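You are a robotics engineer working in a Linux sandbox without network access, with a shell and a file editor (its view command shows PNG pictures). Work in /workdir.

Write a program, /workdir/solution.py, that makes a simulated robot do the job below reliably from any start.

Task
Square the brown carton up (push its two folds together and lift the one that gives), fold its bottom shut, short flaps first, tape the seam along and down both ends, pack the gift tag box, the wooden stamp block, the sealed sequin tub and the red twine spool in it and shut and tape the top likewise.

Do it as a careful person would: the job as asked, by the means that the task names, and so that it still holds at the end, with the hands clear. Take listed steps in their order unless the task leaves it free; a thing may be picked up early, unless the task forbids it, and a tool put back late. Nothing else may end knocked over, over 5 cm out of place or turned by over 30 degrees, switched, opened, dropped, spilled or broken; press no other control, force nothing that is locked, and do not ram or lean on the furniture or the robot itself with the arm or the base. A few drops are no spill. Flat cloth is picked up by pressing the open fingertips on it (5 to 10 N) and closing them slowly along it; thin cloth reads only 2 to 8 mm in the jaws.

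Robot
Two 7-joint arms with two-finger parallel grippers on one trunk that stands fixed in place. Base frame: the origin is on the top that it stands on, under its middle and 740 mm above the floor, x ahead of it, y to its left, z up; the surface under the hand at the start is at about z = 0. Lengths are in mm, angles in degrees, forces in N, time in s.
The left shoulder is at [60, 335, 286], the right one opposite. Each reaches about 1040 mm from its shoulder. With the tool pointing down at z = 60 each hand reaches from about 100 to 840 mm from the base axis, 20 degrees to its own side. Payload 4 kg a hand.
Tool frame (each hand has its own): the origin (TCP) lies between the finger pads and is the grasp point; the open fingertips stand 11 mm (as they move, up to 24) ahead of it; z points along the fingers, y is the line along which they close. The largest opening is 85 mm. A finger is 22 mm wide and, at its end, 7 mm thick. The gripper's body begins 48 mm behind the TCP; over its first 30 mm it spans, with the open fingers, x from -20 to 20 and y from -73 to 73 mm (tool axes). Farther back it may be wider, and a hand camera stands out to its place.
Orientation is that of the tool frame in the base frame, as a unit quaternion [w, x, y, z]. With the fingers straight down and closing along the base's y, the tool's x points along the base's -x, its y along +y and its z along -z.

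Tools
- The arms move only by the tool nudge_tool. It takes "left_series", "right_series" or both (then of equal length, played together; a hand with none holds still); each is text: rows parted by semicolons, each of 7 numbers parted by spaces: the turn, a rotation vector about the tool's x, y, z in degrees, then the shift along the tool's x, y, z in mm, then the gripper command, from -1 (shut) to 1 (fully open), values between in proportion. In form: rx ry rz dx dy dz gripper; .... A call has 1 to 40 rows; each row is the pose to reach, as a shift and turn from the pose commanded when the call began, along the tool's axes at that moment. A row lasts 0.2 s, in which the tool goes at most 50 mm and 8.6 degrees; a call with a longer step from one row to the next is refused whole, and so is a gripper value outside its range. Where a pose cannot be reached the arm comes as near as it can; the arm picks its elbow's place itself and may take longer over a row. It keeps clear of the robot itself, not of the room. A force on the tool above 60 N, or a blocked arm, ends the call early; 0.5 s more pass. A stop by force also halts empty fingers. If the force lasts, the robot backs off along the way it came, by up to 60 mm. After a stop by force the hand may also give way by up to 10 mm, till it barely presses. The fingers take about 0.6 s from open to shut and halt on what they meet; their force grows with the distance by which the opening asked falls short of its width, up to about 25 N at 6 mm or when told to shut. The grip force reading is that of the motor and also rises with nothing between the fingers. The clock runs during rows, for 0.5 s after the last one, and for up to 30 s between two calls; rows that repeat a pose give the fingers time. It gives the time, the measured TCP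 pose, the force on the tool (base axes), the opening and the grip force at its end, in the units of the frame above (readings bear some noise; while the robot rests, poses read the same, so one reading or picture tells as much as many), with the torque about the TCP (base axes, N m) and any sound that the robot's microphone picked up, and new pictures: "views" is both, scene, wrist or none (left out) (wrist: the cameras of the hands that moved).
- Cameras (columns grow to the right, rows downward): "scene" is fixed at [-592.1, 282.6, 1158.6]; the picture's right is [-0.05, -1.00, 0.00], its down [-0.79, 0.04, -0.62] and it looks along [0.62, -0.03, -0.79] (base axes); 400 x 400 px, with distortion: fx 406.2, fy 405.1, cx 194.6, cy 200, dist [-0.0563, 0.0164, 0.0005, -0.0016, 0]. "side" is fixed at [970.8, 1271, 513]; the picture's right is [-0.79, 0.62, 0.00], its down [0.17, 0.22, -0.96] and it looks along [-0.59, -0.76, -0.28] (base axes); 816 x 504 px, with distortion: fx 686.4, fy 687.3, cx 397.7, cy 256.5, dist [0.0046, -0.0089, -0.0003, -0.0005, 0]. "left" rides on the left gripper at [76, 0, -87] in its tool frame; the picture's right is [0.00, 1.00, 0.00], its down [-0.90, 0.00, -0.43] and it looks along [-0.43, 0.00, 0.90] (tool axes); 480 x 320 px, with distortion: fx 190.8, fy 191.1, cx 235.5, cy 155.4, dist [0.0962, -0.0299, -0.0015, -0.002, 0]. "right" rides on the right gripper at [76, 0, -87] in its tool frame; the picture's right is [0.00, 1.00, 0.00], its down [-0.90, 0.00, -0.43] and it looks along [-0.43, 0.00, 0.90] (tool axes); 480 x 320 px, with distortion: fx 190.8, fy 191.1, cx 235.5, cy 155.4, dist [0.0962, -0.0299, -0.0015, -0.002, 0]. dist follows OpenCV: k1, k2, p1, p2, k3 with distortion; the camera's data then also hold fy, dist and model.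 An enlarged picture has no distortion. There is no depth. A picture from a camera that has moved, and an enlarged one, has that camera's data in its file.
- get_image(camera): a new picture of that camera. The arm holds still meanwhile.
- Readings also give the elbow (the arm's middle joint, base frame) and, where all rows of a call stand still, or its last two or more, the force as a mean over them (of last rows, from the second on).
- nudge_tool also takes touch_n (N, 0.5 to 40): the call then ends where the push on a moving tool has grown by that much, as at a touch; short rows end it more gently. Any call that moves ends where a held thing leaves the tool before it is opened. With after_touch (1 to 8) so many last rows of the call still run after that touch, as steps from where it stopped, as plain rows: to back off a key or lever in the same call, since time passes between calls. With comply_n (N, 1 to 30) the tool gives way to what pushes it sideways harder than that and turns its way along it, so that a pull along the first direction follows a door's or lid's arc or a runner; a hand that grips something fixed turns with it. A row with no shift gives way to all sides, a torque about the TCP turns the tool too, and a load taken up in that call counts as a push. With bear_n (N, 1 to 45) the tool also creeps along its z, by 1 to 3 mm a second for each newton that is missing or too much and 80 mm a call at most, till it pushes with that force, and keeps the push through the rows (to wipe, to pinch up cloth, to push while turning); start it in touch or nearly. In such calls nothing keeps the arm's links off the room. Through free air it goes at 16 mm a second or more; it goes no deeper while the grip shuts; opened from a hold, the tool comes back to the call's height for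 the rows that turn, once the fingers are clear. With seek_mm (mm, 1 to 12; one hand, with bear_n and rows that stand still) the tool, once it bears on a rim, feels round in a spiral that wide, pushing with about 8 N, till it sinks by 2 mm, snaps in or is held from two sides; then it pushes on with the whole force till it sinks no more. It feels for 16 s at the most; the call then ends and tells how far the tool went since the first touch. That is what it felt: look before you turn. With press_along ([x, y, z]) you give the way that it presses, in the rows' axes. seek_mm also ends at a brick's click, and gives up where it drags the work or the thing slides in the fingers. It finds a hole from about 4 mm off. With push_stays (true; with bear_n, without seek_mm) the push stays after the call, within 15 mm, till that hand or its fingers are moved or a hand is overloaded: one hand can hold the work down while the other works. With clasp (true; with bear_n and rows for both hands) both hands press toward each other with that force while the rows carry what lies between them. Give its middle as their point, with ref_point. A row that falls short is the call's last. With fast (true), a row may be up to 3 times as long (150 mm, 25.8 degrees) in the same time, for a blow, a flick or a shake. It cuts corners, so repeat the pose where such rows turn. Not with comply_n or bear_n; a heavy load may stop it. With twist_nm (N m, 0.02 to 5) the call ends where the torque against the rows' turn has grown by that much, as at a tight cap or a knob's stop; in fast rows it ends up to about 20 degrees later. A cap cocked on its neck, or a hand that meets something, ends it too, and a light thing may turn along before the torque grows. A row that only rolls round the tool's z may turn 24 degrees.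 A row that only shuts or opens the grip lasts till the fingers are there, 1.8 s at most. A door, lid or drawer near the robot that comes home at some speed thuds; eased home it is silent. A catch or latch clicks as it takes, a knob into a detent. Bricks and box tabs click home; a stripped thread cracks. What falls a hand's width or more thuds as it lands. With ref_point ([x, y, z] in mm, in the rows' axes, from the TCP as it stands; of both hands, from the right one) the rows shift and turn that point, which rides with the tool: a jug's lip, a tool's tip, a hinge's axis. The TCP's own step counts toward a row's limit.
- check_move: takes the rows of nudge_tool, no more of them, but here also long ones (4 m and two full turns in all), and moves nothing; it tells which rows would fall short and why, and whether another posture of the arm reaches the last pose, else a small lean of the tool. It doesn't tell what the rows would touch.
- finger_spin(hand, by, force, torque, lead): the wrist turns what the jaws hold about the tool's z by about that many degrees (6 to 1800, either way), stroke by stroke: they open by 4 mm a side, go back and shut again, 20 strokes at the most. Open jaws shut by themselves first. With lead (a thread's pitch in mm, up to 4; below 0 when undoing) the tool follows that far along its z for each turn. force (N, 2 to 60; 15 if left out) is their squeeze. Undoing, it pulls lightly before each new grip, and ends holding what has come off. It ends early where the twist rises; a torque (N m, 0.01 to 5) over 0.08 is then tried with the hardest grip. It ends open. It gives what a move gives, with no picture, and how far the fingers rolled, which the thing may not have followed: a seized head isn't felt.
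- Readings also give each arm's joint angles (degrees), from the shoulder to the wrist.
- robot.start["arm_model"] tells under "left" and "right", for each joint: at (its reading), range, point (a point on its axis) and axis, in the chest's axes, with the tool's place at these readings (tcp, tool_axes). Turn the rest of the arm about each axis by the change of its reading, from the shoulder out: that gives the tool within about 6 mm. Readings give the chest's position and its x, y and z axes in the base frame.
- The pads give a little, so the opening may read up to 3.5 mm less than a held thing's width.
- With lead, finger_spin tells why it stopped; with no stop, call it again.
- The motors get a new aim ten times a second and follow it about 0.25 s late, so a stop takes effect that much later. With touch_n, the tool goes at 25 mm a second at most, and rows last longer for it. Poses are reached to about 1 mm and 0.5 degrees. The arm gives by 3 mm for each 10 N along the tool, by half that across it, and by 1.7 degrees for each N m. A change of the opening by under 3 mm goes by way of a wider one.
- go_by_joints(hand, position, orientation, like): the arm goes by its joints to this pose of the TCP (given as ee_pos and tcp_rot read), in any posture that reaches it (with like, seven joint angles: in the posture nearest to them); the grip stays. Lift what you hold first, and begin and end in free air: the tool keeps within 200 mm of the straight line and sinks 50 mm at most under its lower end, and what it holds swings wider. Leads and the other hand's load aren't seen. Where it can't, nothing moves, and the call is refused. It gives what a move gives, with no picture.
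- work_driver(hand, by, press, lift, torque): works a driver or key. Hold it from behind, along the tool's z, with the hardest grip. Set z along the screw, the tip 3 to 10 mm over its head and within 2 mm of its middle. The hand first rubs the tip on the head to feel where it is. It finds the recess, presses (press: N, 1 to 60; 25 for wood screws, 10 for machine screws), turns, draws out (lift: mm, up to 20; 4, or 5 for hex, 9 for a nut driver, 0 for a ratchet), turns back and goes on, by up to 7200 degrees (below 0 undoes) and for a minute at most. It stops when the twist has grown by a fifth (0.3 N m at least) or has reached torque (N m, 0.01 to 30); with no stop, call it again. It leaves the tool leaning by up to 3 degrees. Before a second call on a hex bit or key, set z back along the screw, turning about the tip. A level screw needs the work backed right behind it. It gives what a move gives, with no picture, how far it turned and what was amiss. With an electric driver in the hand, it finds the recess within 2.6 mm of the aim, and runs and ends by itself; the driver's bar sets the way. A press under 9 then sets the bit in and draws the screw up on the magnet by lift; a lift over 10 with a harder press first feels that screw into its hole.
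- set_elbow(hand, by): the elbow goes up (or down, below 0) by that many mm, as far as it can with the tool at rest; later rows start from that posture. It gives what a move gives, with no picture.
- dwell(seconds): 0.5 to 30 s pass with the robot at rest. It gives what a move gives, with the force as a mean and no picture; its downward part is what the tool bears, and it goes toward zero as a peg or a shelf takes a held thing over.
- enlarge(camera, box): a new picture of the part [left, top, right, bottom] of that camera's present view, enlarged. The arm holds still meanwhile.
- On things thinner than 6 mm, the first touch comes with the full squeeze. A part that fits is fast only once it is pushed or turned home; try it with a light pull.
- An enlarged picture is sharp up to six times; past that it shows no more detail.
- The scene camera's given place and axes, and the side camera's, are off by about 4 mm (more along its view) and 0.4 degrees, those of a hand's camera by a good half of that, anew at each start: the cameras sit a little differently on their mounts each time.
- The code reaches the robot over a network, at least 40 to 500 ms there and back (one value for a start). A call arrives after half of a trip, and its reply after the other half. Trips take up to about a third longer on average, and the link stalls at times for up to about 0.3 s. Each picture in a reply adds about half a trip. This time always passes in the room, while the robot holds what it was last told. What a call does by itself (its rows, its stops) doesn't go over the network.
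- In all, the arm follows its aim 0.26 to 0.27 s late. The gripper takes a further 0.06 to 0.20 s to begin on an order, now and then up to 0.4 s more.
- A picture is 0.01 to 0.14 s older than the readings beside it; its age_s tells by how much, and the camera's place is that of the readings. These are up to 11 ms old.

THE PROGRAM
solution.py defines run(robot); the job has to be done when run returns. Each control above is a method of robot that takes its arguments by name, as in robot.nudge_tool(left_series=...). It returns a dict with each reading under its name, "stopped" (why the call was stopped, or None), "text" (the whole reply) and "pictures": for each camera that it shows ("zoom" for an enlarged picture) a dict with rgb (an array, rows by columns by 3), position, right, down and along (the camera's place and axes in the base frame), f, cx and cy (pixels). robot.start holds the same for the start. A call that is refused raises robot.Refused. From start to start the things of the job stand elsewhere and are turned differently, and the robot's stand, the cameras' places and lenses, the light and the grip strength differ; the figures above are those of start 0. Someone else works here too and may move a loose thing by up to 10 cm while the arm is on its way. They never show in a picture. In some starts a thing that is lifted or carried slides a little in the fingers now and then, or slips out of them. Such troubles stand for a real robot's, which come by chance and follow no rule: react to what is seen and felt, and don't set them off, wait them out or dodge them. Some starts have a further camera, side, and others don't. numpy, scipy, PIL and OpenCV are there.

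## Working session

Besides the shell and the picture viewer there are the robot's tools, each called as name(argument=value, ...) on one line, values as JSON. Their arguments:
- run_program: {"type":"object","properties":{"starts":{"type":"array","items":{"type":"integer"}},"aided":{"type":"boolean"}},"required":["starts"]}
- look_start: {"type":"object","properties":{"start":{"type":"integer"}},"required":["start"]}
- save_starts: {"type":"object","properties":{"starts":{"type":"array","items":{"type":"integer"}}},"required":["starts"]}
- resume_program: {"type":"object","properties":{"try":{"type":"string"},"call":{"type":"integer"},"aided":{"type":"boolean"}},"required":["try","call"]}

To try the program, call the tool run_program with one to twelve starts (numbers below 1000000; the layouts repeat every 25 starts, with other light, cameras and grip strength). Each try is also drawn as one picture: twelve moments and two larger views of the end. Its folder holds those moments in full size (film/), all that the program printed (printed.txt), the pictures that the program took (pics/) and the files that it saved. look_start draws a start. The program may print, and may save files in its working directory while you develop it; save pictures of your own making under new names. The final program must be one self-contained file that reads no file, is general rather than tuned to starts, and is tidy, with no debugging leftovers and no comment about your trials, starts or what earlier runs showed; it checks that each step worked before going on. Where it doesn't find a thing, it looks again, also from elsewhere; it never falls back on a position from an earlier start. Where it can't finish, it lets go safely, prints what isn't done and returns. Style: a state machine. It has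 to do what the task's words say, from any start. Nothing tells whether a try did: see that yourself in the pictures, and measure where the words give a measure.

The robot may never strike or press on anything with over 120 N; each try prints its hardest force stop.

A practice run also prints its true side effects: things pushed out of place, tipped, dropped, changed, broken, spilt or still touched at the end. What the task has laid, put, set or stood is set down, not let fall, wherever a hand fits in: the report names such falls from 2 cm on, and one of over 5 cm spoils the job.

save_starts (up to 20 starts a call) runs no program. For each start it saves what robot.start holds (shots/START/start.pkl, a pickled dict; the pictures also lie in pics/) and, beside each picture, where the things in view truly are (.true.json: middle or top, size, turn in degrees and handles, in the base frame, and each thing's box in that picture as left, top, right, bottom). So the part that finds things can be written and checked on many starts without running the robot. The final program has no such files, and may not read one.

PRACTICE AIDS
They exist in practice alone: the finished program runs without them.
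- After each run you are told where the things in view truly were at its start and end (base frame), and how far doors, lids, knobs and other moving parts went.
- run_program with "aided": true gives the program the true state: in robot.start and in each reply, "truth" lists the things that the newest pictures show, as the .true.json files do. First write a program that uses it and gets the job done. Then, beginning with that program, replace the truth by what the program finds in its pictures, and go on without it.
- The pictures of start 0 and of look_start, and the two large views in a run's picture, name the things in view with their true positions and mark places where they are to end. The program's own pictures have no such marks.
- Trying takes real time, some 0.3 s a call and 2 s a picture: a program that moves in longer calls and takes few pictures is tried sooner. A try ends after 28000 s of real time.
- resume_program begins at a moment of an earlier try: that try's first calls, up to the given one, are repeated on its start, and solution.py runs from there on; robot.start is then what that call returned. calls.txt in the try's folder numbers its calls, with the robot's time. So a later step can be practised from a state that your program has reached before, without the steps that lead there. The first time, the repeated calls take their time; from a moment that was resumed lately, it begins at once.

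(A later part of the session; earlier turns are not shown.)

View /workdir/dev/m.png

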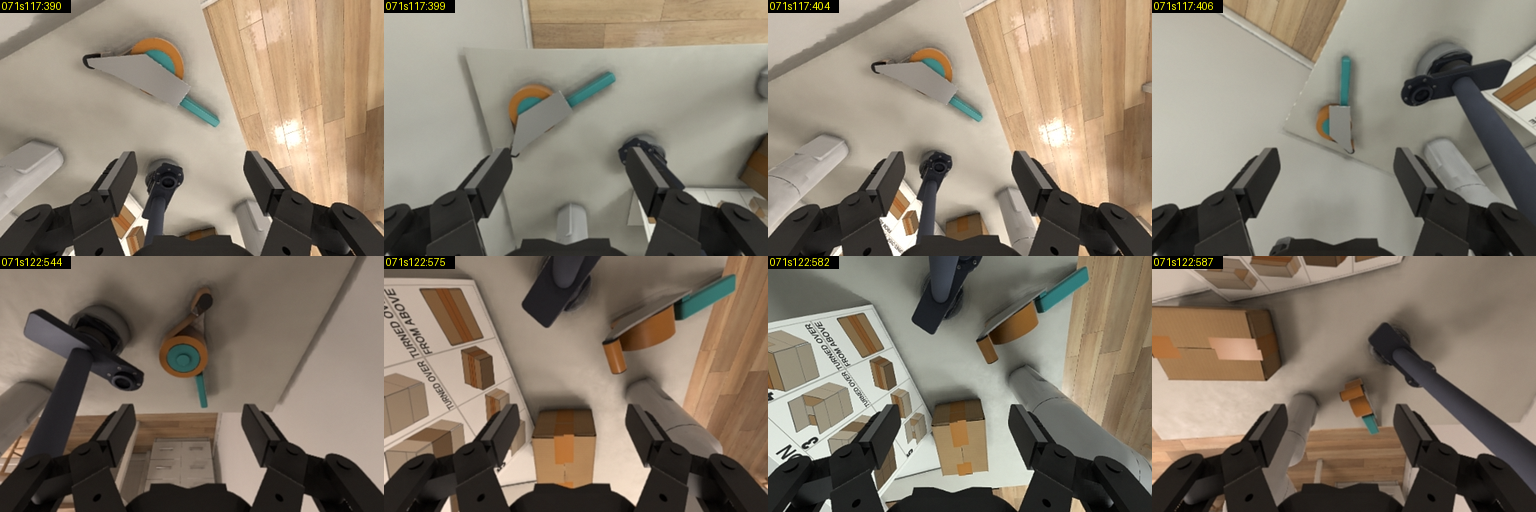

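```bash
cd /workdir && ls && wc -l src/*.py solution.py && ls dev && ls -d tries/* 2>/dev/null | tail -20
```

```text
__pycache__
dev
pics
runs
shots
solution.py
src
start0
   191 src/a_geom.py
   196 src/b_arm.py
   238 src/c_rig.py
    93 src/d_things.py
   347 src/e_vision.py
   218 src/f_moves.py
   914 src/g_job.py
  2327 solution.py
  4524 total
build.py
dr.sh
dry.py
e1.py
e2.py
e3.py
ed.py
geo.py
guns.pkl
hex.py
hex_start.py
layouts.py
lib.py
lib0.py
lib1.py
lib2.py
log.sh
m.png
m2.png
mk.sh
mock.py
mont.py
off.py
overlay.py
park.py
plan.py
sum.sh
t.py
tab.py
vis.py
x1.py
x2.py
x3.py
x4.py
x5.py
x6.py
```

```bash
cd /workdir && cat src/g_job.py
```

```text
# ---------------------------------------------------------------------------------------------- skills

class Worker:
    """What is known of the things on the bench, and the looks and moves that the states are made of."""

    def __init__(self, robot):
        self.rig = Rig(robot)
        self.left, self.right = self.rig.left, self.rig.right
        self.bench = self.leaflet = self.leaflet_goal = self.carton = self.tray = self.tray_home = None
        self.gun = self.gun_home = self.gun_rest = self.fallen = None
        self.items = {}
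        self.stance, self.opened, self.flaps = 'flat', 0.0, (0, 0, 0, 0)

    @property
    def floor(self):
        return Floor(self.bench, self.leaflet, [self.left.chain.base, self.right.chain.base])

    def furnish(self):
        """Tells the planner where things were last seen. Till the leaflet is found, the hands keep high."""
        scenery = self.rig.scenery = {}
        if self.bench:
            scenery['room'] = room_solids(self.bench)
        if self.leaflet:
            scenery['leaflet'] = leaflet_solids(self.leaflet)
        else:
            scenery['unseen'] = [Spot((0, 0), 0).block((150, 900), (-900, 900), (0, 260), 'unseen')]
        if self.carton and self.stance in STANCES:
            scenery['carton'] = carton_solids(self.carton, self.stance)
        if self.gun:
            scenery['gun'] = gun_solids(self.gun)
        for item in ITEMS:
            if item.name in self.items:
                scenery[item.name] = item_solids(item, self.items[item.name])

    # ------------------------------------------------------------------ looking

    def look(self, what, views, find):
        """Looks for a thing, view after view. A view is a hand, what it aims at and a choice of poses for it."""
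        rig = self.rig
        for hand, target, poses in views:
            number = rig.best(hand, [[pose] for pose in poses], enough=30, least=5, ignoring=('other arm',))
            if number is None:
                continue
            position, orientation, _ = pose = poses[number]
            try:
                self.reach(hand, [pose], sight=Rod(target, position + orientation @ HAND_CAMERA, 70, 'sight'))
            except NoWay:
                continue
            sight = rig.sight(hand)
            self.mind_leaflet(sight)
            found = find(sight)
            if found:
                return found
        raise Trouble(f'cannot find the {what}')

    def views_of(self, target, distance, hand=None, side=None, lean=0):
        """Views down on target, the nearer free hand's first; then from other sides and from farther off."""
        hands = [hand] if hand else [hand for hand in (self.left, self.right) if hand.load is None]
        hands.sort(key=lambda hand: norm(hand.chain.base - target))
        views = []
        for (turn, more), hand in itertools.product(((0, 0), (90, 70), (-90, 130)), hands):
            first, home = bearing(hand.pose[1][:, 0]) if side is None else side, bearing(hand.chain.base - target)
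            turns = (0, 180, 25, -25, 155, -155) if lean else (0, 45, -45, 90, -90, 135, -135, 180)
            poses = [view_from(target, distance + more, first + turn / (3 if lean else 1) + by, lean) for by in turns]
            poses += [view_from(target, distance + more, home + turn / 3, far) for far in (15, 30)]
            views.append((hand, target, poses))
        return views

    def views_round(self, first):
        """Views of all the bench, beginning with the part at that place on it."""
        places = sorted(BENCH_PARTS, key=lambda place: math.dist(place, first))
        return [view for number, place in enumerate(places)
                for view in self.views_of(self.bench.at(*place), 390)[:1 if number else 4]]

    def mind_leaflet(self, sight):
        """Notes where the leaflet is, if the picture shows that it is no longer where it was."""
        if self.leaflet and Match(sight, leaflet_model, self.leaflet).share < .3:
            found = find_leaflet(sight, self.leaflet)
            if found and not found.spot.near(self.leaflet, 15, 4):
                self.leaflet = found.spot
                self.furnish()

    def look_at_leaflet(self):
        views = self.views_of(self.leaflet.at(y=60, z=100), 400, side=self.bench.yaw + 90)
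        self.leaflet = self.look('leaflet', views, lambda sight: find_leaflet(sight, self.leaflet, 160)).spot
        self.furnish()

    def look_at_sleeve(self, angles=(0,)):
        """Sees where the carton lies, and by how much it is opened, which only a slanting view tells."""
        if any(angles):
            views = self.views_of(self.carton.at(-20, z=78), 400, side=self.carton.yaw, lean=22)
        else:
            views = self.views_of(self.carton.at(-60), 400)
        found = self.look('carton', views, lambda sight: find_sleeve(sight, self.carton, angles=angles))
        self.carton, self.opened = found.spot, found.shape[0]
        return self.carton

    def look_at_carton(self, other_stance=None):
        """Sees where the squared carton is and how its flaps stand, or that it is in the other stance."""
        def find(sight):
            finds = [(find_carton(sight, self.carton, stance, flaps), stance) for stance, flaps in chances]
            return max(((found, stance) for found, stance in finds if found), key=lambda find: find[0].share, default=None)

        chances = [(self.stance, [min(rests, key=lambda rest: abs(rest - angle))
                                  for angle, rests in zip(self.flaps, FLAP_RESTS)])]
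        if other_stance:
            chances.append(other_stance)
        views = self.views_of(self.carton.at(z=STANCES[self.stance][2]), 310)
        found, self.stance = self.look('carton', views, find)
        self.carton, self.flaps = found.spot, tuple(found.shape)
        self.furnish()
        return self.carton

    def look_at_tray(self, wanted):
        """Sees where the tray is, and those of the wanted things that are on it or beside it."""
        def find(sight):
            found = find_tray(sight, self.tray) or find_tray(sight)
            for item in wanted if found else ():
                seen = find_item(sight, item, found.spot, 170)
                if seen:
                    self.items[item.name] = seen.spot
            return found

        views = self.views_of(self.tray.centre, 400) if self.tray else []
        self.tray = self.look('tray', views + self.views_round((0, 0)), find).spot
        self.furnish()
        return self.tray

    def look_at_gun(self, hand):
        grip, middle = (*gun_grip_pose(self.gun), OPEN), self.gun.at(100)
        views = [(hand, middle, [shifted(grip, UP * height - self.gun.x * back) for back in (30, 70, 110)])
                 for height in (190, 270)]
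        guess, self.gun = self.gun, None
        self.gun = self.look('tape gun', views + self.views_of(middle, 400, hand), lambda sight: find_gun(sight, guess)).spot
        self.furnish()
        return self.gun

    # ------------------------------------------------------------------ small moves

    def rest(self, hand, later=(), rather=()):
        """Takes the hand to where it hangs high, clear of the later solids and rather far from the others as well."""
        rig, chain, shape, obstacles = self.rig, hand.chain, hand.shape(), self.rig.obstacles(hand)
        q = hand.q + rig.rng.normal(size=(8000, 7)) * rig.rng.uniform(0, 50, (8000, 1))
        worth = np.full(len(q), -math.inf)
        positions, orientations, _, _ = chain.forward(q)
        fit = hand.usual(q) & (chain.slack(q) > 12) & (abs(positions[:, 2] - 400) < 110) & (orientations[:, 2, 2] < -.75)
        for some in np.array_split(np.flatnonzero(fit), 20):
            gaps = chain.gaps(q[some], shape, [*rather, *later, *obstacles]).min(2)
            room, berth = gaps[len(rather):].min(0), gaps[:len(rather) + len(later)].min(0, initial=160)
            gains = np.minimum(room, 50) + .25 * berth - .15 * norm(q[some] - hand.q, axis=1)
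            worth[some] = np.where(room > 10, gains, -math.inf)
        best = worth.argmax()
        if worth[best] > -math.inf:
            rig.travel(hand, [(positions[best], orientations[best])], like=q[best])
        return worth[best] > -math.inf

    def reach(self, hand, poses, ignoring=(), sight=None, **options):
        """Takes the hand to the first of the poses, with the other arm out of their way and out of its sight."""
        rig, chain, other = self.rig, hand.chain, self.rig.other(hand)
        alone, together = (rig.rate(hand, poses, (*ignoring, *more), **options) for more in (['other arm'], []))

        def make_room():
            return any(self.rest(other, [chain.swept(chain.through(q, poses), hand.shape())] + [sight] * bool(sight),
                                 [chain.swept(np.linspace(hand.q, q, 12), hand.shape())]) for q, _ in alone[:12:3])

        cramped = alone and (not together or together[0][1] < min(alone[0][1] - 2, 35))
        if cramped or sight and other.chain.gaps(other.q, other.shape(), [sight])[0].min() < 0:
            make_room()
        try:
            rig.travel(hand, poses, ignoring=ignoring, **options)
        except NoWay:
            if not make_room():
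                raise
            rig.travel(hand, poses, ignoring=ignoring, **options)

    def reach_both(self, paths, ignoring=()):
        """Takes both hands to the first of their poses, in postures from which they can follow the rest together."""
        left, right = self.rig.pair(paths, ignoring)
        self.reach(self.left, paths[self.left][:1], ignoring, like=left)
        self.rig.travel(self.right, paths[self.right][:1], ignoring=(*ignoring, 'other arm'), like=right)

    def rise(self, hand, by):
        self.rig.go(hand, shifted(hand.pose, UP * by))

    def back_off(self, hand):
        """Lets go of what the fingers only pinch, and lifts the hand clear of all things."""
        rig = self.rig
        if hand.load is None and hand.width > hand.opening + 1.5:
            rig.grip(hand, min(hand.width + 14, OPEN))
        solids = [solid for solid in sum(rig.scenery.values(), []) if solid.name != 'unseen']
        height = next((by for by in range(0, 300, 20) if hand.pose[0][2] + by > 110
                       and hand_room(shifted(hand.pose, UP * by), hand.width, solids) > 25), 100)
        ways = [[hand.pose, shifted(hand.pose, UP * height - hand.pose[1][:, 2] * back)] for back in (0, 40)]
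        number = rig.best(hand, ways, enough=5, like=hand.q, ignoring=('carton', 'gun', 'leaflet', 'unseen', *self.items))
        if height and number is not None:
            rig.go(hand, ways[number][1], touch_n=15)

    def feel_bench(self, hand, pose):
        """Lowers the fingertips to the bench under the pose, and leaves them just over it."""
        self.rig.go(hand, shifted(pose, UP * 8))
        if not self.rig.go(hand, shifted(pose, UP * -14), touch_n=2):
            raise Trouble('the fingertips do not meet the bench')
        self.rig.go(hand, shifted(hand.measured, UP * 1.5))

    def press(self, hand, direction, force, stiffness):
        """Shifts the hand along direction till it pushes with about that force. Gives the shift."""
        total = 0.0
        for _ in range(6):
            missing = force + hand.force @ direction
            if abs(missing) < .2 * force:
                return total
            step = np.clip(missing / stiffness, -6, 6)
            pose = shifted(hand.pose, direction * step)
            self.rig.go(hand, pose, pose, pose, mm=3)
            total += step
        if -hand.force @ direction < .5 * force:
            raise Trouble(f'the {hand.name} hand meets nothing to press on')
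        return total

    def hold_down(self, hand, force):
        """Leaves the hand pressing down with that force while the other one works."""
        self.rig.go(hand, *[hand.pose] * 8, bear_n=force, press_along=(-UP @ hand.pose[1]).tolist(), push_stays=True)
        if hand.force[2] < .6 * force:
            raise Trouble(f'the {hand.name} hand has no hold on the carton')

    def draw_flap(self, hand, poses):
        """Bears on a flap's edge at the first of the poses and draws it through the rest."""
        rig = self.rig
        rig.go(hand, shifted(poses[0], UP * 10))
        if not rig.go(hand, shifted(poses[0], UP * -10), touch_n=3):
            raise Trouble('the fingertips miss the edge of the flap')
        sink = hand.pose[0][2] - poses[0][0][2] - self.press(hand, -UP, 12, 2.5)
        rig.go(hand, *[shifted(pose, UP * sink) for pose in poses], mm=4)

    # ------------------------------------------------------------------ sliding and carrying

    def reach_to_slide(self, hands, way, grips, ignoring):
        """Takes a hand over one of the grips on a thing. Gives it and its poses along as much of the way as it can go."""
        for count, hand in itertools.product(range(len(way), 1, -2), hands):
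            choices = []
            for grip in grips:
                poses = [grip_pose(spot, *grip) for spot in way[:count]]
                choices.append([shifted(poses[0], UP * 110), *poses, shifted(poses[-1], UP * 110)])
            number = self.rig.best(hand, choices, enough=12, least=4, ignoring=('other arm', *ignoring))
            if number is not None:
                self.reach(hand, choices[number], ignoring=ignoring)
                return hand, choices[number][1:-1]
        raise Trouble('no hand can slide it')

    def drag(self, hands, way, points):
        """Slides the carton along the way, pressing on it at one of the points."""
        rig = self.rig
        grips = [(point, turn, OPEN) for point, turn in itertools.product(points, (0, -45, -90, 45, 180, 135))]
        hand, poses = self.reach_to_slide(hands, way, grips, ('carton',))
        if not rig.go(hand, shifted(poses[0], UP * -8), touch_n=6) or hand.pose[0][2] > poses[0][0][2] + 22:
            raise Trouble('the fingertips do not meet the carton where it was seen')
        rig.go(hand, *[hand.pose] * 4, bear_n=10)
        sunk = UP * (hand.pose[0][2] - poses[0][0][2])
        rig.go(hand, *[shifted(pose, sunk) for pose in poses[1:]], mm=15, deg=3, bear_n=10)
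        self.rise(hand, 110)
        self.carton = way[len(poses) - 1]
        self.furnish()

    def slide_tray(self, goal):
        """Pinches the tray's rim and slides the tray to goal."""
        rig, hand, tray = self.rig, self.left, self.tray
        carton = self.carton.outline(*(FLAT if self.stance == 'flat' else STANDING))
        way = self.floor.way(TRAY, tray, goal, [carton, *self.floor.posts])
        pull = unit(tray.local(goal.centre) + 1e-6)
        half_x, half_y = TRAY[0][1] - 2, TRAY[1][1] - 2
        rim = [(side * half_x, y, 90) for side in (1, -1) for y in np.linspace(-110, 110, 9)]
        rim += [(x, side * half_y, 0) for side in (1, -1) for x in np.linspace(-70, 70, 5)]
        rim.sort(key=lambda point: abs(point[0] * pull[1] - point[1] * pull[0]) - .2 * (point[:2] @ pull[:2]))
< truncated lines 274-641 >
..., side, x * side, leaning(heading(carton.yaw + lean), 12 * side,
                                                                         camera=heading(carton.yaw + camera)), angle, -12)
                       for x, lean, camera in itertools.product((30, 60), (0, 60), (90, -90))]
            above, *poses = self.rig.choose(hand, [[shifted(poses[0], UP * 40), *poses] for poses in choices],
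                                            ignoring=('carton', 'other arm'), enough=12)
            self.reach(hand, [above, *poses], ignoring=('carton',))
            self.draw_flap(hand, poses)
            self.rise(hand, 50)
        self.look_at_carton()
        return 'fold_short'

    def fold_short(self):
        """Folds both short flaps in at once, so that the carton stays where it is."""
        rig, hands = self.rig, (self.left, self.right)
        carton, middle, last = self.carton, STANCES[self.stance][0], SHORT_FLAP_PAST[self.stance]
        paths = {}
        for hand, side in zip(hands, (1, -1)):
            choices = [short_flap_poses(carton, middle, side, spin, last) for spin in (0, 45, -45, 90, -90)]
            choices = [[shifted(poses[0], UP * 70), *poses] for poses in choices]
            paths[hand] = rig.choose(hand, choices, ignoring=('carton', 'other arm'))
        self.reach_both(paths, ('carton',))
        jammed = rig.move(paths, mm=20, touch_n=12)
        if not jammed:
            rig.wait(7)
            self.flaps = (81, 81, *self.flaps[2:])
        rig.move({hand: [shifted(hand.pose, UP * 50 + carton.x * side * 15), shifted(hand.pose, UP * 120 + carton.x * side * 90)]
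                  for hand, side in zip(hands, (1, -1))}, mm=20)
        if jammed:
            self.look_at_carton()
        return 'splay_long' if jammed else 'review'

    def fold_long(self):
        """The left hand holds the short flaps down till the right has folded a long flap over them; then the other."""
        rig, left, right = self.rig, self.left, self.right
        carton, middle, back = self.carton, STANCES[self.stance][0], self.flaps[3]
        standing = back < 35
        choices = []
        for x, lean, camera in itertools.product((-55, -75), (-115, -150), (-90, 90)):
            orientation = leaning(heading(carton.yaw + lean), 16, camera=heading(carton.yaw + camera))
            edge = edge_poses(carton, middle, -1, x, orientation, back, 42) if standing else []
            over = long_flap_poses(carton, middle, -1, x, orientation, 55 if standing else 35, 68)
            choices.append([shifted([*edge, *over][0], UP * 40), *edge, *over])
        poses = rig.choose(right, choices, ignoring=('carton', 'other arm'), enough=12)
        if standing:
            above, astride = astride_pose(carton, middle, 105), astride_pose(carton, middle, -10)
            posture, _ = rig.pair({left: [above, astride, astride], right: [*poses[:2], poses[-1]]}, ('carton',))
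            self.reach(left, [above, astride], ignoring=('carton',), like=posture)
            rig.go(left, astride_pose(carton, middle, 45))
            rig.go(left, astride, mm=10)
            poses = rig.choose(right, choices, ignoring=('carton',), enough=12)
            rig.travel(right, poses, ignoring=('carton', 'other hand'))
            self.draw_flap(right, poses[1:-4])
        else:
            self.reach(right, poses, ignoring=('carton',))
        rig.go(right, *poses[-4 if standing else 1:], mm=6)
        self.flaps = (*self.flaps[:3], 53)
        if standing:
            self.rise(left, 115)
        x = carton.local(right.pose[0] + right.pose[1][:, 2] * tip_reach(SHUT))[0]
        rig.go(right, *long_flap_poses(carton, middle, -1, x, right.pose[1], 70, 92))
        self.press(right, -UP, 12, 2)
        front = long_flap_poses(carton, middle, 1, -5, leaning(carton.x, 25), min(self.flaps[2], 45) - 26, 92)
        rig.travel(left, [shifted(front[0], UP * 55), *front], ignoring=('carton', 'other hand'))
        rig.go(left, *front, mm=20)
        self.flaps = 81, 81, 53, 53
        self.press(left, -UP, 8, 2)
        rig.wait(5)
        rig.move({hand: [shifted(hand.pose, UP * 30 + carton.y * side * 25),
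                         shifted(hand.pose, UP * 100 + (carton.x * 50 + carton.y * 25) * side)]
                  for hand, side in ((left, 1), (right, -1))}, mm=20)
        return 'review'

    # ------------------------------------------------------------------ states: taping

    def stroke_tilt(self):
        """How far back the tape gun has to tilt for the left arm to run it over the carton, or None if it cannot."""
        strokes = [stroke_poses(self.carton, STANCES[self.stance][0] + LID, tilt) for tilt in range(9)]
        return self.rig.best(self.left, strokes, enough=9, least=0, ignoring=('carton', 'other arm'), like=STROKE_POSTURES,
                             shape=np.r_[hand_balls(HANDLE), GUN_IN_HAND])

    def take_gun(self):
        """The left hand takes the tape gun up; the right one brings it over if it lies too far off."""
        if self.stroke_tilt() is None:
            return 'centre_carton'
        if not self.within_reach(self.left, self.gun):
            return 'bring_gun'
        self.look_at_gun(self.left)
        self.lift_gun(self.left)
        return 'hold_seam'

    def bring_gun(self):
        others = [STATION.outline((-170, 170), (-130, 150)), self.tray.outline(*TRAY)]
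        self.look_at_gun(self.right)
        self.lift_gun(self.right)
        if not self.within_reach(self.left, self.gun_rest):
            self.gun_rest = self.floor.nearest_free(GUN, HANDOVER, others)
        self.lay_gun(self.right, self.gun_rest)
        return 'take_gun'

    def hold_seam(self):
        """The left hand brings the gun to the carton, and the right one presses both long flaps down."""
        rig, hand = self.rig, self.right
        carton, lid = self.look_at_carton(), STANCES[self.stance][0] + LID
        self.tilt = self.stroke_tilt()
        if self.tilt is None:
            return 'put_gun_down'
        stroke = stroke_poses(carton, lid, self.tilt)
        print('tilt', self.tilt)
        self.reach(self.left, stroke, ignoring=('carton',), like=STROKE_POSTURES)
        choices = [[seam_pose(carton, lid + 100, OPEN), seam_pose(carton, lid, 30),
                    *[aside_pose(carton, lid + height, lean, turn) for height in (25, 0)]]
                   for lean, turn in ((25, 0), (25, 30), (25, 60), (20, 45), (20, 70))]
        later = [self.left.chain.swept(self.left.chain.through(self.left.q, stroke[:-1]), self.left.shape())]
        poses = rig.choose(hand, choices, enough=10, ignoring=('carton', 'other arm'), later=later)
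        self.aside = poses[-1]
        rig.travel(hand, poses, ignoring=('carton', 'other arm'), later=later)
        rig.go(hand, seam_pose(carton, lid + 55, OPEN))
        rig.go(hand, *[seam_pose(carton, lid + height, opening)
                       for height, opening in zip(np.linspace(50, -4, 12), np.linspace(OPEN, 34, 12))])
        self.hold_down(hand, 24)
        return 'tape'

    def tape(self):
        """Runs the gun up one end wall, along the seam and down the other end wall, and cuts the tape."""
        rig, left, right, carton = self.rig, self.left, self.right, self.carton
        lid = STANCES[self.stance][0] + LID
        wall, top = HALF_LENGTH + ROLLER_RADIUS, lid + ROLLER_RADIUS

        def roller(*points, **options):
            return rig.go(left, *[roller_pose(carton, *point, self.tilt) for point in points], **options)

        rig.heard.clear()
        roller((-wall - 14, lid - TAIL, -30))
        if not roller((-wall + 16, lid - TAIL, -30), touch_n=3):
            raise Trouble('the roller does not meet the carton')
        near = (left.pose[0] - roller_pose(carton, 0, lid - TAIL, -30, self.tilt)[0]) @ carton.x
        touch = near
        near += self.press(left, carton.x, 8, .8)
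        print('wall', touch, near)
        roller((near, lid - 5, -30), (near, top, -26), (near + 9, top, -22), mm=5, deg=2)
        top -= self.press(left, -UP, 10, 3.5)
        roller((-65, top, -10), mm=5, deg=2)
        print('top', top - lid, rig.heard)
        if 'rip' not in rig.heard:
            raise Trouble('the tape does not take')

        rig.go(right, shifted(right.measured, UP * 25), shifted(self.aside[:2], UP * 25))
        rig.grip(right, SHUT)
        rig.go(right, shifted(self.aside, UP * -6), mm=8)
        self.hold_down(right, 24)

        far = near + 2 * wall - 6
        roller((0, top, 0), mm=8, deg=3)
        rig.elbow_to(left, STROKE_ELBOW)
        roller((50, top, 10), (far - 14, top, 40), mm=8, deg=3)
        roller((far - 3, top, 45), (far, lid, 48), (far - 3, lid - 8, 48), mm=4, deg=3)
        far -= 3
        far -= self.press(left, -carton.x, 9, .9)
        print('far', far, rig.heard)
        roller((far, lid - TAIL, 48), mm=5)
        roller((far + 3, lid - TAIL, 32), deg=3)
        roller((far + 45, lid - 35, 35), (far + 70, lid + 50, 35), mm=20)
        print(rig.heard)
        rig.go(right, shifted(right.pose, UP * 25), shifted(right.pose, UP * 80 - carton.x * 70))
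        self.flaps, self.strokes = (81, 81, 90, 90), self.strokes + 1
        return 'put_gun_down'

    def put_gun_down(self):
        self.lay_gun(self.left if self.left.load is GUN_IN_HAND else self.right, self.gun_rest)
        return 'check_tape' if self.strokes else 'review'

    def check_tape(self):
        """Looks at each end of the carton: the tape has to lie along the seam and down the end wall."""
        carton, lid = self.look_at_carton(), STANCES[self.stance][0] + LID
        sound = min(self.flaps[2:]) > 75
        for hand, side in ((self.left, 1), (self.right, -1)):
            corner = carton.at(side * HALF_LENGTH, 0, lid)
            seam = carton.place([(side * x, 0, lid + 2) for x in range(0, 105, 8)])
            tail = carton.place([(side * (HALF_LENGTH + 2), 0, lid - down) for down in range(8, 37, 4)])
            poses = [view_from(corner, distance, carton.yaw + 90 - side * turn, lean)
                     for lean, turn, distance in itertools.product((30, 20), (90, 65, 115), (250, 200))]
            sight = self.look('end of the carton', [(hand, corner, poses)], lambda sight: sight)
            print('taped', side, [taped(sight, points, carton.y * 48) for points in (seam, tail)])
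            sound = sound and all(taped(sight, points, carton.y * 48) for points in (seam, tail))
        if not sound:
            print(f'check_tape: the tape is not seen all along the {SHUTTING[self.stance]} seam and down its ends')
        if sound or self.strokes > 2 and min(self.flaps[2:]) > 75:
            self.done.append(SHUTTING[self.stance])
            self.strokes = 0
        return 'review'

    # ------------------------------------------------------------------ states: packing and tidying

    def pick(self):
        """Takes the next thing up from the tray."""
        rig, hand, item = self.rig, self.left, self.to_pack()[0]
        guess = self.items.get(item.name) or self.fallen or self.tray
        views = self.views_of(guess.at(z=item.size[2]), 260, hand) + self.views_round(self.bench.local(guess.centre)[:2])
        spot = self.items[item.name] = self.look(item.name, views, lambda sight: find_item(sight, item, guess, 200)).spot
        self.furnish()
        opening, names = item.size[1] + 16, tuple(self.items)
        others = [solid for name in ('carton', *names) if name != item.name for solid in rig.scenery[name]]
        facing = bearing(packing_poses(self.carton, item)[0][1][:, 0])
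        sides = sorted(spot.yaw + np.arange(0, 360, item.symmetry or 30), key=lambda side: abs(wrap(side - facing)))
        grips = [(*item.grip(Spot(spot.centre, side), TRAY_FLOOR), opening) for side in sides]
        grips.sort(key=lambda grip: -min(8, hand_room(grip, opening, others)) // 2)
        above, grip = rig.choose(hand, [[shifted(grip, UP * 110), grip] for grip in grips], ignoring=names, enough=12)
        self.reach(hand, [above, grip], ignoring=names)
        seen = find_item(rig.sight(hand), item, spot)
        if not seen or not seen.spot.near(spot, 8):
            return 'pick'
        grip = shifted(grip, (seen.spot.centre - spot.centre) * .7)
        rig.go(hand, shifted(grip, UP * 55))
        if rig.go(hand, grip, touch_n=6) and hand.pose[0][2] > grip[0][2] + 7:
            raise Trouble(f'the fingers land on something beside the {item.name}')
        rig.grip(hand, SHUT)
        print('width', hand.width)
        if abs(hand.width - item.size[1]) > 6:
            raise Trouble(f'the {item.name} is not in the fingers')
        hand.load, self.fallen = item.in_hand(), None
        del self.items[item.name]
        self.furnish()
        rig.go(hand, above[:2], mm=25)
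        return 'stow'

    def stow(self):
        """Sets the thing that the left hand holds down in the carton."""
        rig, hand, item = self.rig, self.left, self.to_pack()[0]
        over, inside, near, down = packing_poses(self.carton, item)
        self.reach(hand, [over, inside, near, down], ignoring=('carton',), shape=hand_balls(item.size[1]))
        if rig.go(hand, inside, near, touch_n=6):
            rig.go(hand, over, mm=25)
            self.look_at_carton()
            return 'stow'
        touched = rig.go(hand, shifted(down, UP * -14), touch_n=4)
        print('set', touched, hand.measured[0][2] - down[0][2])
        if not touched or abs(hand.width - item.size[1]) > 6:
            raise Trouble(f'the {item.name} does not come to stand')
        hand.load = None
        rig.grip(hand, item.size[1] + 12)
        rig.go(hand, shifted(hand.pose, UP * 45), inside, over, mm=25)
        self.done.append(item.name)
        return 'review'

    def return_gun(self):
        """The right hand takes the tape gun home if it is not there."""
        if not self.gun.near(self.gun_home, 30, 15):
            by_left = all(self.within_reach(self.left, spot) for spot in (self.gun, self.gun_home))
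            hand = self.left if by_left else self.right
            self.look_at_gun(hand)
            self.lift_gun(hand)
            self.lay_gun(hand, self.gun_home)
        return 'make_way'

    def make_way(self):
        """Slides the finished carton off the tray's own place, until it is seen to be."""
        carton, tray = self.look_at_carton(), self.tray.outline(*TRAY)
        goal = self.floor.nearest_free(STANDING, carton, [hull(np.r_[tray, self.tray_home.outline(*TRAY)])])
        if goal.near(carton, 8, 8):
            return 'return_tray'
        way = self.floor.way(STANDING, carton, goal, [tray, *self.floor.posts])
        self.drag((self.left, self.right), way, [(x, 0, 2 * LID + 3) for x in (0, 40, -40)])
        return 'make_way'

    def return_tray(self):
        if self.look_at_tray([]).near(self.tray_home, 15, 8):
            self.done.append('tidy')
            return 'finish'
        self.slide_tray(self.tray_home)
        return 'return_tray'


def run(robot):
    Job(robot).run()
```

```bash
cd /workdir && sed -n 272,470p src/g_job.py
```

```text
        rim += [(x, side * half_y, 0) for side in (1, -1) for x in np.linspace(-70, 70, 5)]
        rim.sort(key=lambda point: abs(point[0] * pull[1] - point[1] * pull[0]) - .2 * (point[:2] @ pull[:2]))
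        solids = [solid for name in self.items for solid in rig.scenery[name]]
        grips = [((x, y, TRAY_FLOOR + 2.5), turn + flip, 24) for x, y, turn in rim for flip in (0, 180)]
        grips = [grip for least, most in ((11, math.inf), (3, 11)) for grip in grips
                 if least < hand_room(grip_pose(tray, *grip), 24, solids) <= most]
        _, poses = self.reach_to_slide([hand], way, grips, tuple(self.items))
        goal = way[len(poses) - 1]
        rig.go(hand, shifted(poses[0], UP * 70))
        if rig.go(hand, poses[0], touch_n=8) and hand.pose[0][2] > poses[0][0][2] + 3:
            raise Trouble('the fingers land on something beside the rim')
        rig.grip(hand, SHUT)
        if not 1.2 < hand.width < 9:
            raise Trouble('the rim is not in the fingers')
        rig.go(hand, *[pose[:2] for pose in poses[1:]], mm=12, deg=3)
        rig.grip(hand, 24)
        self.rise(hand, 110)
        self.tray, self.items = goal, {name: goal.along_with(tray, spot) for name, spot in self.items.items()}
        self.furnish()

    def carry_carton(self, stance):
        """Lifts the carton between the fingertips and sets it down at the station, in that stance.

        To roll it by a quarter turn about its length, both hands spin about their own axes.
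        """
        rig, hands, carton = self.rig, (self.left, self.right), self.carton
        spin = SPIN * (stance != self.stance)
        low, down = STANCES[self.stance][0], STANCES[stance][0]
        high = ROLL_HEIGHT if spin else low + 12
        drift = ROLL_DRIFT * bool(spin)
        goal, firsts, paths = STATION.moved(*-drift[:2]), [], {}

        def play(*stops, **options):
            poses = [[clasp_pose(spot, side, height, first + turn, gap) for spot, height, turn, gap in stops]
                     for side, first in zip((1, -1), firsts)]
            return rig.move(dict(zip(hands, poses)), **options)

        def squeeze():
            return (self.left.force - self.right.force) @ carton.x / 2

        way = [(carton, low + 110, 0, 30), (carton, low, 0, 18), (carton, low, 0, 0), (carton, high, 0, 0)]
        way += [(goal, high, turn, 0) for turn in sweep(0, spin * 1.08, 8)]
        way += [(goal, down, spin, 0), (goal, down, spin, 20), (goal, down + 110, spin, 40)]
        for hand, side in zip(hands, (1, -1)):
            starts = (-55, -45, -70, -85, -100) if spin else (0, 45, -45, 90, -90)
            choices = [[clasp_pose(spot, side, height, first + turn, gap) for spot, height, turn, gap in way]
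                       for first in starts]
            paths[hand] = rig.choose(hand, choices, ignoring=('carton', 'other arm'))
            firsts.append(next(first for first, poses in zip(starts, choices) if poses is paths[hand]))
        self.reach_both(paths, ('carton',))
        if play(way[1], touch_n=5):
            raise Trouble('the hands land on the carton')
        gap = -1.0
        for _ in range(5):
            play((carton, low, 0, gap), mm=5)
            if squeeze() > 6.5:
                break
            gap -= min(3.0, (8 - squeeze()) / 2)
        else:
            raise Trouble('the hands find no hold on the carton')
        self.carton = STATION
        play((carton, high, 0, gap), *[(goal, high, turn, gap) for turn in sweep(0, spin, 8)], mm=15)
        for _ in range(2 * bool(spin and squeeze() > 3)):
            tilt = find_tilt(rig.sight(self.left), STATION, high + drift[2], stance)
            print('tilt', tilt, 'spin', spin, 'squeeze', squeeze())
            if abs(tilt) < 1.5:
                break
            spin = min(spin - tilt * SPIN / 90, SPIN * 1.08)
            play((goal, high, spin, gap))
        if squeeze() > 3:
            high = down - drift[2] - 6
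            play((goal, high + 16, spin, gap), mm=15)
            play((goal, high, spin, gap), mm=4)
        play((goal, high, spin, 20), mm=5)
        play((goal, high + 110, spin, 40))

    def within_reach(self, hand, gun):
        """Whether the hand can take the tape gun up or lay it down at that place."""
        return norm(gun.centre - hand.chain.base) < 680 and self.rig.best(
            hand, gun_lifts(gun), enough=-10, least=-10, ignoring=('gun', 'other arm'), shape=hand_balls(52)) is not None

    def lift_gun(self, hand):
        rig, gun = self.rig, self.gun
        grip = gun_grip_pose(gun)
        self.reach(hand, [(grip[0] + UP * 110, grip[1], 52), grip, shifted(grip, UP * 160)], ignoring=('gun',))
        rig.go(hand, shifted(grip, UP * 50))
        if rig.go(hand, grip, touch_n=8) and hand.pose[0][2] > grip[0][2] + 6:
            raise Trouble('the fingers land on the tape gun')
        rig.grip(hand, SHUT)
        if abs(hand.width - HANDLE) > 5:
            raise Trouble('the handle is not in the fingers')
        hand.load, hand.weight, self.gun = GUN_IN_HAND, GUN_WEIGHT, None
        if not self.fallen and self.gun_rest is self.gun_home:
            self.gun_home = self.gun_rest = gun
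        self.fallen = None
        self.furnish()
        rig.go(hand, *rig.choose(hand, gun_lifts(gun), enough=15, least=-30, like=hand.q)[1:], mm=15)

    def lay_gun(self, hand, spot):
        rig = self.rig
        ways = [way[::-1] for way in gun_lifts(spot)]
        *down, grip = rig.choose(hand, ways, enough=15, least=-30, ignoring=('other arm',))
        self.reach(hand, down)
        rig.go(hand, *down[1:], mm=20)
        rig.go(hand, shifted(grip, UP * -6), touch_n=5)
        hand.load, hand.weight, self.gun = None, 0.0, spot
        rig.grip(hand, 52)
        rig.go(hand, shifted(grip, UP * 110))
        self.furnish()


# ---------------------------------------------------------------------------------------------- the job

class Job(Worker):
    """The state machine. Each state is a method that returns the name of the next one."""

    VISITS = 6          # how often a state may be entered before the job has got any further

    def __init__(self, robot):
        super().__init__(robot)
        self.done = []
        self.tilt, self.aside, self.strokes, self.former = 0, None, 0, None

    def run(self, state='survey'):
        visits = collections.Counter()
        while state:
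            stage = state, self.stance, len(self.done)
            visits[stage] += 1
            if visits[stage] > self.VISITS * (3 if state == 'review' else 1):
                state = 'give_up'
            try:
                state = self.enter(state)
            except Trouble as trouble:
                print(f'{state}: {trouble}')
                state = 'recover'

    def enter(self, state):
        return getattr(self, state)()

    def to_pack(self):
        return [item for item in ITEMS if item.name not in self.done]

    def leaflet_in_way(self):
        places = [STATION.outline(*STANDING)] + ([self.tray_home.outline(*TRAY)] if 'top' in self.done else [])
        return any(apart(place, self.leaflet.outline(*LEAFLET))
                   < min(apart(place, self.leaflet_goal.outline(*LEAFLET)) - 10, 40) for place in places)

    # ------------------------------------------------------------------ states: deciding and recovering

    def review(self):
        """Sees what has come of the carton, and names the step that is due."""
        if self.left.load is GUN_IN_HAND or self.right.load is GUN_IN_HAND:
            return 'put_gun_down'
        if self.left.load is not None:
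            return 'stow'
        if not self.leaflet:
            return 'survey'
        if self.stance in STANCES and 'top' not in self.done:
            self.look_at_carton(self.former)
            self.former = None
        if self.leaflet_in_way():
            return 'shift_leaflet'
        if not self.gun:
            return 'seek_gun'
        if 'top' in self.done:
            return 'return_gun'
        if self.stance == 'flat':
            return 'clear_tray'
        if self.stance not in SHUTTING or SHUTTING[self.stance] in self.done:
            return 'roll'
        if not self.carton.near(STATION, 22, 9):
            return 'centre_carton'
        if self.stance == 'upright' and self.to_pack():
            return 'pick'
        if min(self.flaps[:2]) < 55:
            return 'splay_long' if 3.5 < max(self.flaps[2:]) < 30 else 'fold_short'
        return 'fold_long' if min(self.flaps[2:]) < 35 else 'take_gun'

    def recover(self):
        """After trouble: gets the hands clear, and sees whether the leaflet still stands where it did."""
        for hand in (self.left, self.right):
            if hand.load is not None and hand.width < 8:
                self.fallen = Spot(hand.measured[0] + hand.measured[1] @ hand.load[:, :3].mean(0), 0)
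                hand.load, hand.weight = None, 0.0
            self.back_off(hand)
        if self.leaflet and (self.left.load is None or self.right.load is None):
            self.look_at_leaflet()
        return 'review'

    def give_up(self):
        """Sets down what the hands hold, takes them clear and tells what is left."""
        for hand in (self.left, self.right):
            try:
                if hand.load is GUN_IN_HAND:
                    self.lay_gun(hand, self.gun_rest)
                elif hand.load is not None:
                    self.rig.go(hand, shifted(hand.pose, -UP * hand.pose[0][2]), touch_n=4)
                    hand.load = None
                self.back_off(hand)
```

```bash
cd /workdir && sed -n 470,645p src/g_job.py
```

```text
                self.back_off(hand)
            except Trouble as trouble:
                print(f'giving up: {trouble}')
        steps_left = [text for step, text in STEPS.items() if step not in self.done]
        print('Not done:', '; '.join(steps_left))

    def finish(self):
        self.rest(self.left)
        self.rest(self.right)
        print('The carton is packed, shut and taped.')

    # ------------------------------------------------------------------ states: getting ready

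    def survey(self):
        """Finds the bench, then the leaflet, the flat carton and the tray on it."""
        left, feet = self.left, vec(self.left.chain.base, self.right.chain.base)
        self.furnish()
        self.rise(left, max(0, 380 - left.pose[0][2]))
        if not self.bench:
            views = self.views_of(feet[0] + vec(360, 90, 0), 530, left, 100)
            self.bench = self.look('bench', views, lambda sight: find_bench(sight, feet)).spot
            self.furnish()
        middle = self.bench.moved(np.mean(BENCH[0]), np.mean(BENCH[1]))
        views = self.views_of(middle.at(y=90), 520, left, middle.yaw + 90) + self.views_round((-640, -400))
        seen = {}

        def find(sight):
            for name, finder in (('leaflet', find_leaflet), ('carton', find_sleeve)):
                seen[name] = seen.get(name) or finder(sight, middle, 330)
            return all(seen.values())

        self.look('leaflet and the carton', views, find)
        self.leaflet, self.carton = seen['leaflet'].spot, seen['carton'].spot
        self.leaflet_goal = leaflet_place(self.leaflet)
        self.furnish()
        return 'review'

    def shift_leaflet(self):
        """Pinches the leaflet's board and slides it to where it leaves room for the work."""
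        rig, leaflet, goal = self.rig, self.leaflet, self.leaflet_goal
        choices = [[(grip[0] - grip[1][:, 2] * 48, grip[1], 44), grip, end, shifted(end, end[1][:, 2] * -48)]
                   for grip, end in zip(leaflet_grips(leaflet), leaflet_grips(goal))]
        options = [(hand, rig.best(hand, choices, least=4, ignoring=('leaflet', 'other arm')))
                   for hand in (self.right, self.left)]
        hand, number = next((option for option in options if option[1] is not None), (None, None))
        if hand is None:
            raise NoWay('no hand can take hold of the leaflet')
        _, grip, end, away = choices[number]
        self.reach(hand, choices[number], ignoring=('leaflet',))
        if rig.go(hand, grip, touch_n=3):
            raise Trouble('the fingers land on the leaflet')
        rig.grip(hand, SHUT)
        print('board', hand.width, hand.force)
        rig.go(hand, end, mm=6, deg=2)
        print('board', hand.width, hand.force)
        rig.grip(hand, 44)
        rig.go(hand, away, mm=15)
        self.leaflet = goal
        self.furnish()
        self.look_at_leaflet()
        return 'review'

    def seek_gun(self):
        views = self.views_round(self.bench.local(self.fallen.centre)[:2] if self.fallen else (BENCH[0][0], 0))
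        if self.fallen:
            views = self.views_of(self.fallen.centre, 390) + views
        self.gun = self.look('tape gun', views, lambda sight: find_gun(sight, share=.5)).spot
        self.furnish()
        return 'review'

    def clear_tray(self):
        """Slides the tray out of the way of the work, until it is seen to be."""
        tray = self.look_at_tray(ITEMS)
        self.tray_home = self.tray_home or tray
        goal = self.floor.parking(tray, self.carton)
        if goal.near(tray, 25, 8):
            return 'place_flat'
        self.slide_tray(goal)
        return 'clear_tray'

    def place_flat(self):
        """Slides the flat carton to where there is room to open it, until it is seen to be there."""
        flat = self.look_at_sleeve((0, 30, 55, 80) if self.opened > 8 else (0,))
        if self.leaflet_in_way():
            return 'shift_leaflet'
        goal = self.floor.flat_place()
        if self.opened > 8 or flat.near(goal, 18, 4) and apart(flat.outline(*FLAT), self.floor.leaflet) > 5:
            return 'square_up'
        way = self.floor.way(FLAT, flat, goal, [self.tray.outline(*TRAY)])
        points = (-60, 0), (-160, 0), (20, 0), (70, 0), (0, -70), (0, 70), (70, -70), (-160, -70), (-160, 70)
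        self.drag((self.right, self.left), way, [(x, y, 8) for x, y in points])
        return 'place_flat'

    # ------------------------------------------------------------------ states: the carton

    def square_up(self):
        """Pushes the folds together, lifts the one that gives and folds the carton past square, as it springs back."""
        rig, left, right, flat = self.rig, self.left, self.right, self.carton
        slide = np.clip(flat.local(STATION.at(x=55))[0], -135, 0)
        ajar = self.opened * (self.opened > 8)
        route = [(ajar, 0, 0), (40, 0, 0), (58, 20, .2 * slide), (90, 38, .4 * slide), (FOLD_PAST, FOLD_PAST - 88, slide)]
        route[1:] = [stage for stage in route[1:] if stage[0] > ajar + 5]
        lowering = [fold_poses(flat, 116, tipped, slide)[0] for tipped in sweep(34, 1, 3)]
        start = fold_poses(flat, *route[0])
        over = [shifted(pose, flat.x * side * 14 + UP * 130) for pose, side in zip(start, (1, -1))]
        end = lowering[-1], shifted(fold_poses(flat, 116, 36, slide)[1], flat.x * -50)
        self.reach_both(dict(zip((left, right), zip(over, *[fold_poses(flat, *stage) for stage in route], end))))
        self.feel_bench(left, shifted(start[0], flat.x * 14))
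        if ajar:
            rig.go(right, shifted(start[1], flat.x * -14), mm=15)
        else:
            self.feel_bench(right, shifted(start[1], flat.x * -14))
        rig.go(left, shifted(left.pose, flat.x * -14), mm=6)
        if not rig.go(right, shifted(right.pose, flat.x * 40), touch_n=2 if ajar else 6):
            raise Trouble('the fingertips do not meet the fold')
        flat, self.opened = flat.moved(x=BITE), 45

        def follow(*corners):
            stages = np.concatenate([np.linspace(a, b, int(np.abs(np.subtract(b, a)).max() / 4) + 2)[1:]
                                     for a, b in zip(corners, corners[1:])])
            rig.move(dict(zip((left, right), zip(*[fold_poses(flat, *stage, BITE) for stage in stages]))))

        if not ajar:
            low = right.pose
            rig.go(right, *[low] * 10, shifted(low, UP * 54), mm=3, bear_n=33, press_along=(flat.x @ low[1]).tolist())
            follow((22, 0, 0), route[1])
            if -right.force @ flat.x > 24:
                raise Trouble('the fold did not give')
            del route[0]
        self.carton = flat.moved(x=slide / 2)
        follow(*route)
        if -right.force @ flat.x < 3:
            raise Trouble('the carton has slipped from between the hands')
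        rig.wait(6)
        follow(route[-1], (116, 36, slide))
        lowering = [shifted(pose, flat.x * BITE) for pose in lowering]
        rig.move({left: lowering, right: steps(right.pose, shifted(right.pose, flat.x * -50), len(lowering))})
        rig.go(left, shifted(left.pose, flat.x * 25 + UP * 15), shifted(left.pose, flat.x * 60 + UP * 180), mm=25)
        self.carton = flat.moved(x=slide)
        return 'check_square'

    def check_square(self):
        self.rig.scenery['carton'] = carton_solids(self.carton, 'tube')
        sleeve = self.look_at_sleeve((88, 60))
        print('opened', self.opened)
        if self.opened < 75:
            return 'square_up'
        self.carton, self.stance = sleeve.moved(x=-SHORT_WALL / 2 * cos(self.opened)), 'tube'
        self.done.append('square')
        self.furnish()
        return 'roll'

    def roll(self):
        """Turns the carton on by a quarter turn about its length."""
        stances = list(STANCES)
        after = stances[stances.index(self.stance) + 1]
        former, self.former = (self.stance, (90,) * 4 if self.stance == 'bottom up' else (0,) * 4), (after, (0,) * 4)
        self.carry_carton(after)
        self.stance, self.flaps, self.former = after, (0,) * 4, former
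        self.furnish()
        return 'review'

    def centre_carton(self):
        self.carry_carton(self.stance)
        self.furnish()
        return 'review'

    def splay_long(self):
        """Bends the long flaps outward a little, so that the short ones pass between them."""
        carton, middle = self.carton, STANCES[self.stance][0]
        for hand, side, angle in zip((self.left, self.right), (1, -1), self.flaps[2:]):
            choices = [edge_poses(carton, middle, side, x * side, leaning(heading(carton.yaw + lean), 12 * side,
                                                                         camera=heading(carton.yaw + camera)), angle, -12)
                       for x, lean, camera in itertools.product((30, 60), (0, 60), (90, -90))]
            above, *poses = self.rig.choose(hand, [[shifted(poses[0], UP * 40), *poses] for poses in choices],
                                            ignoring=('carton', 'other arm'), enough=12)
```

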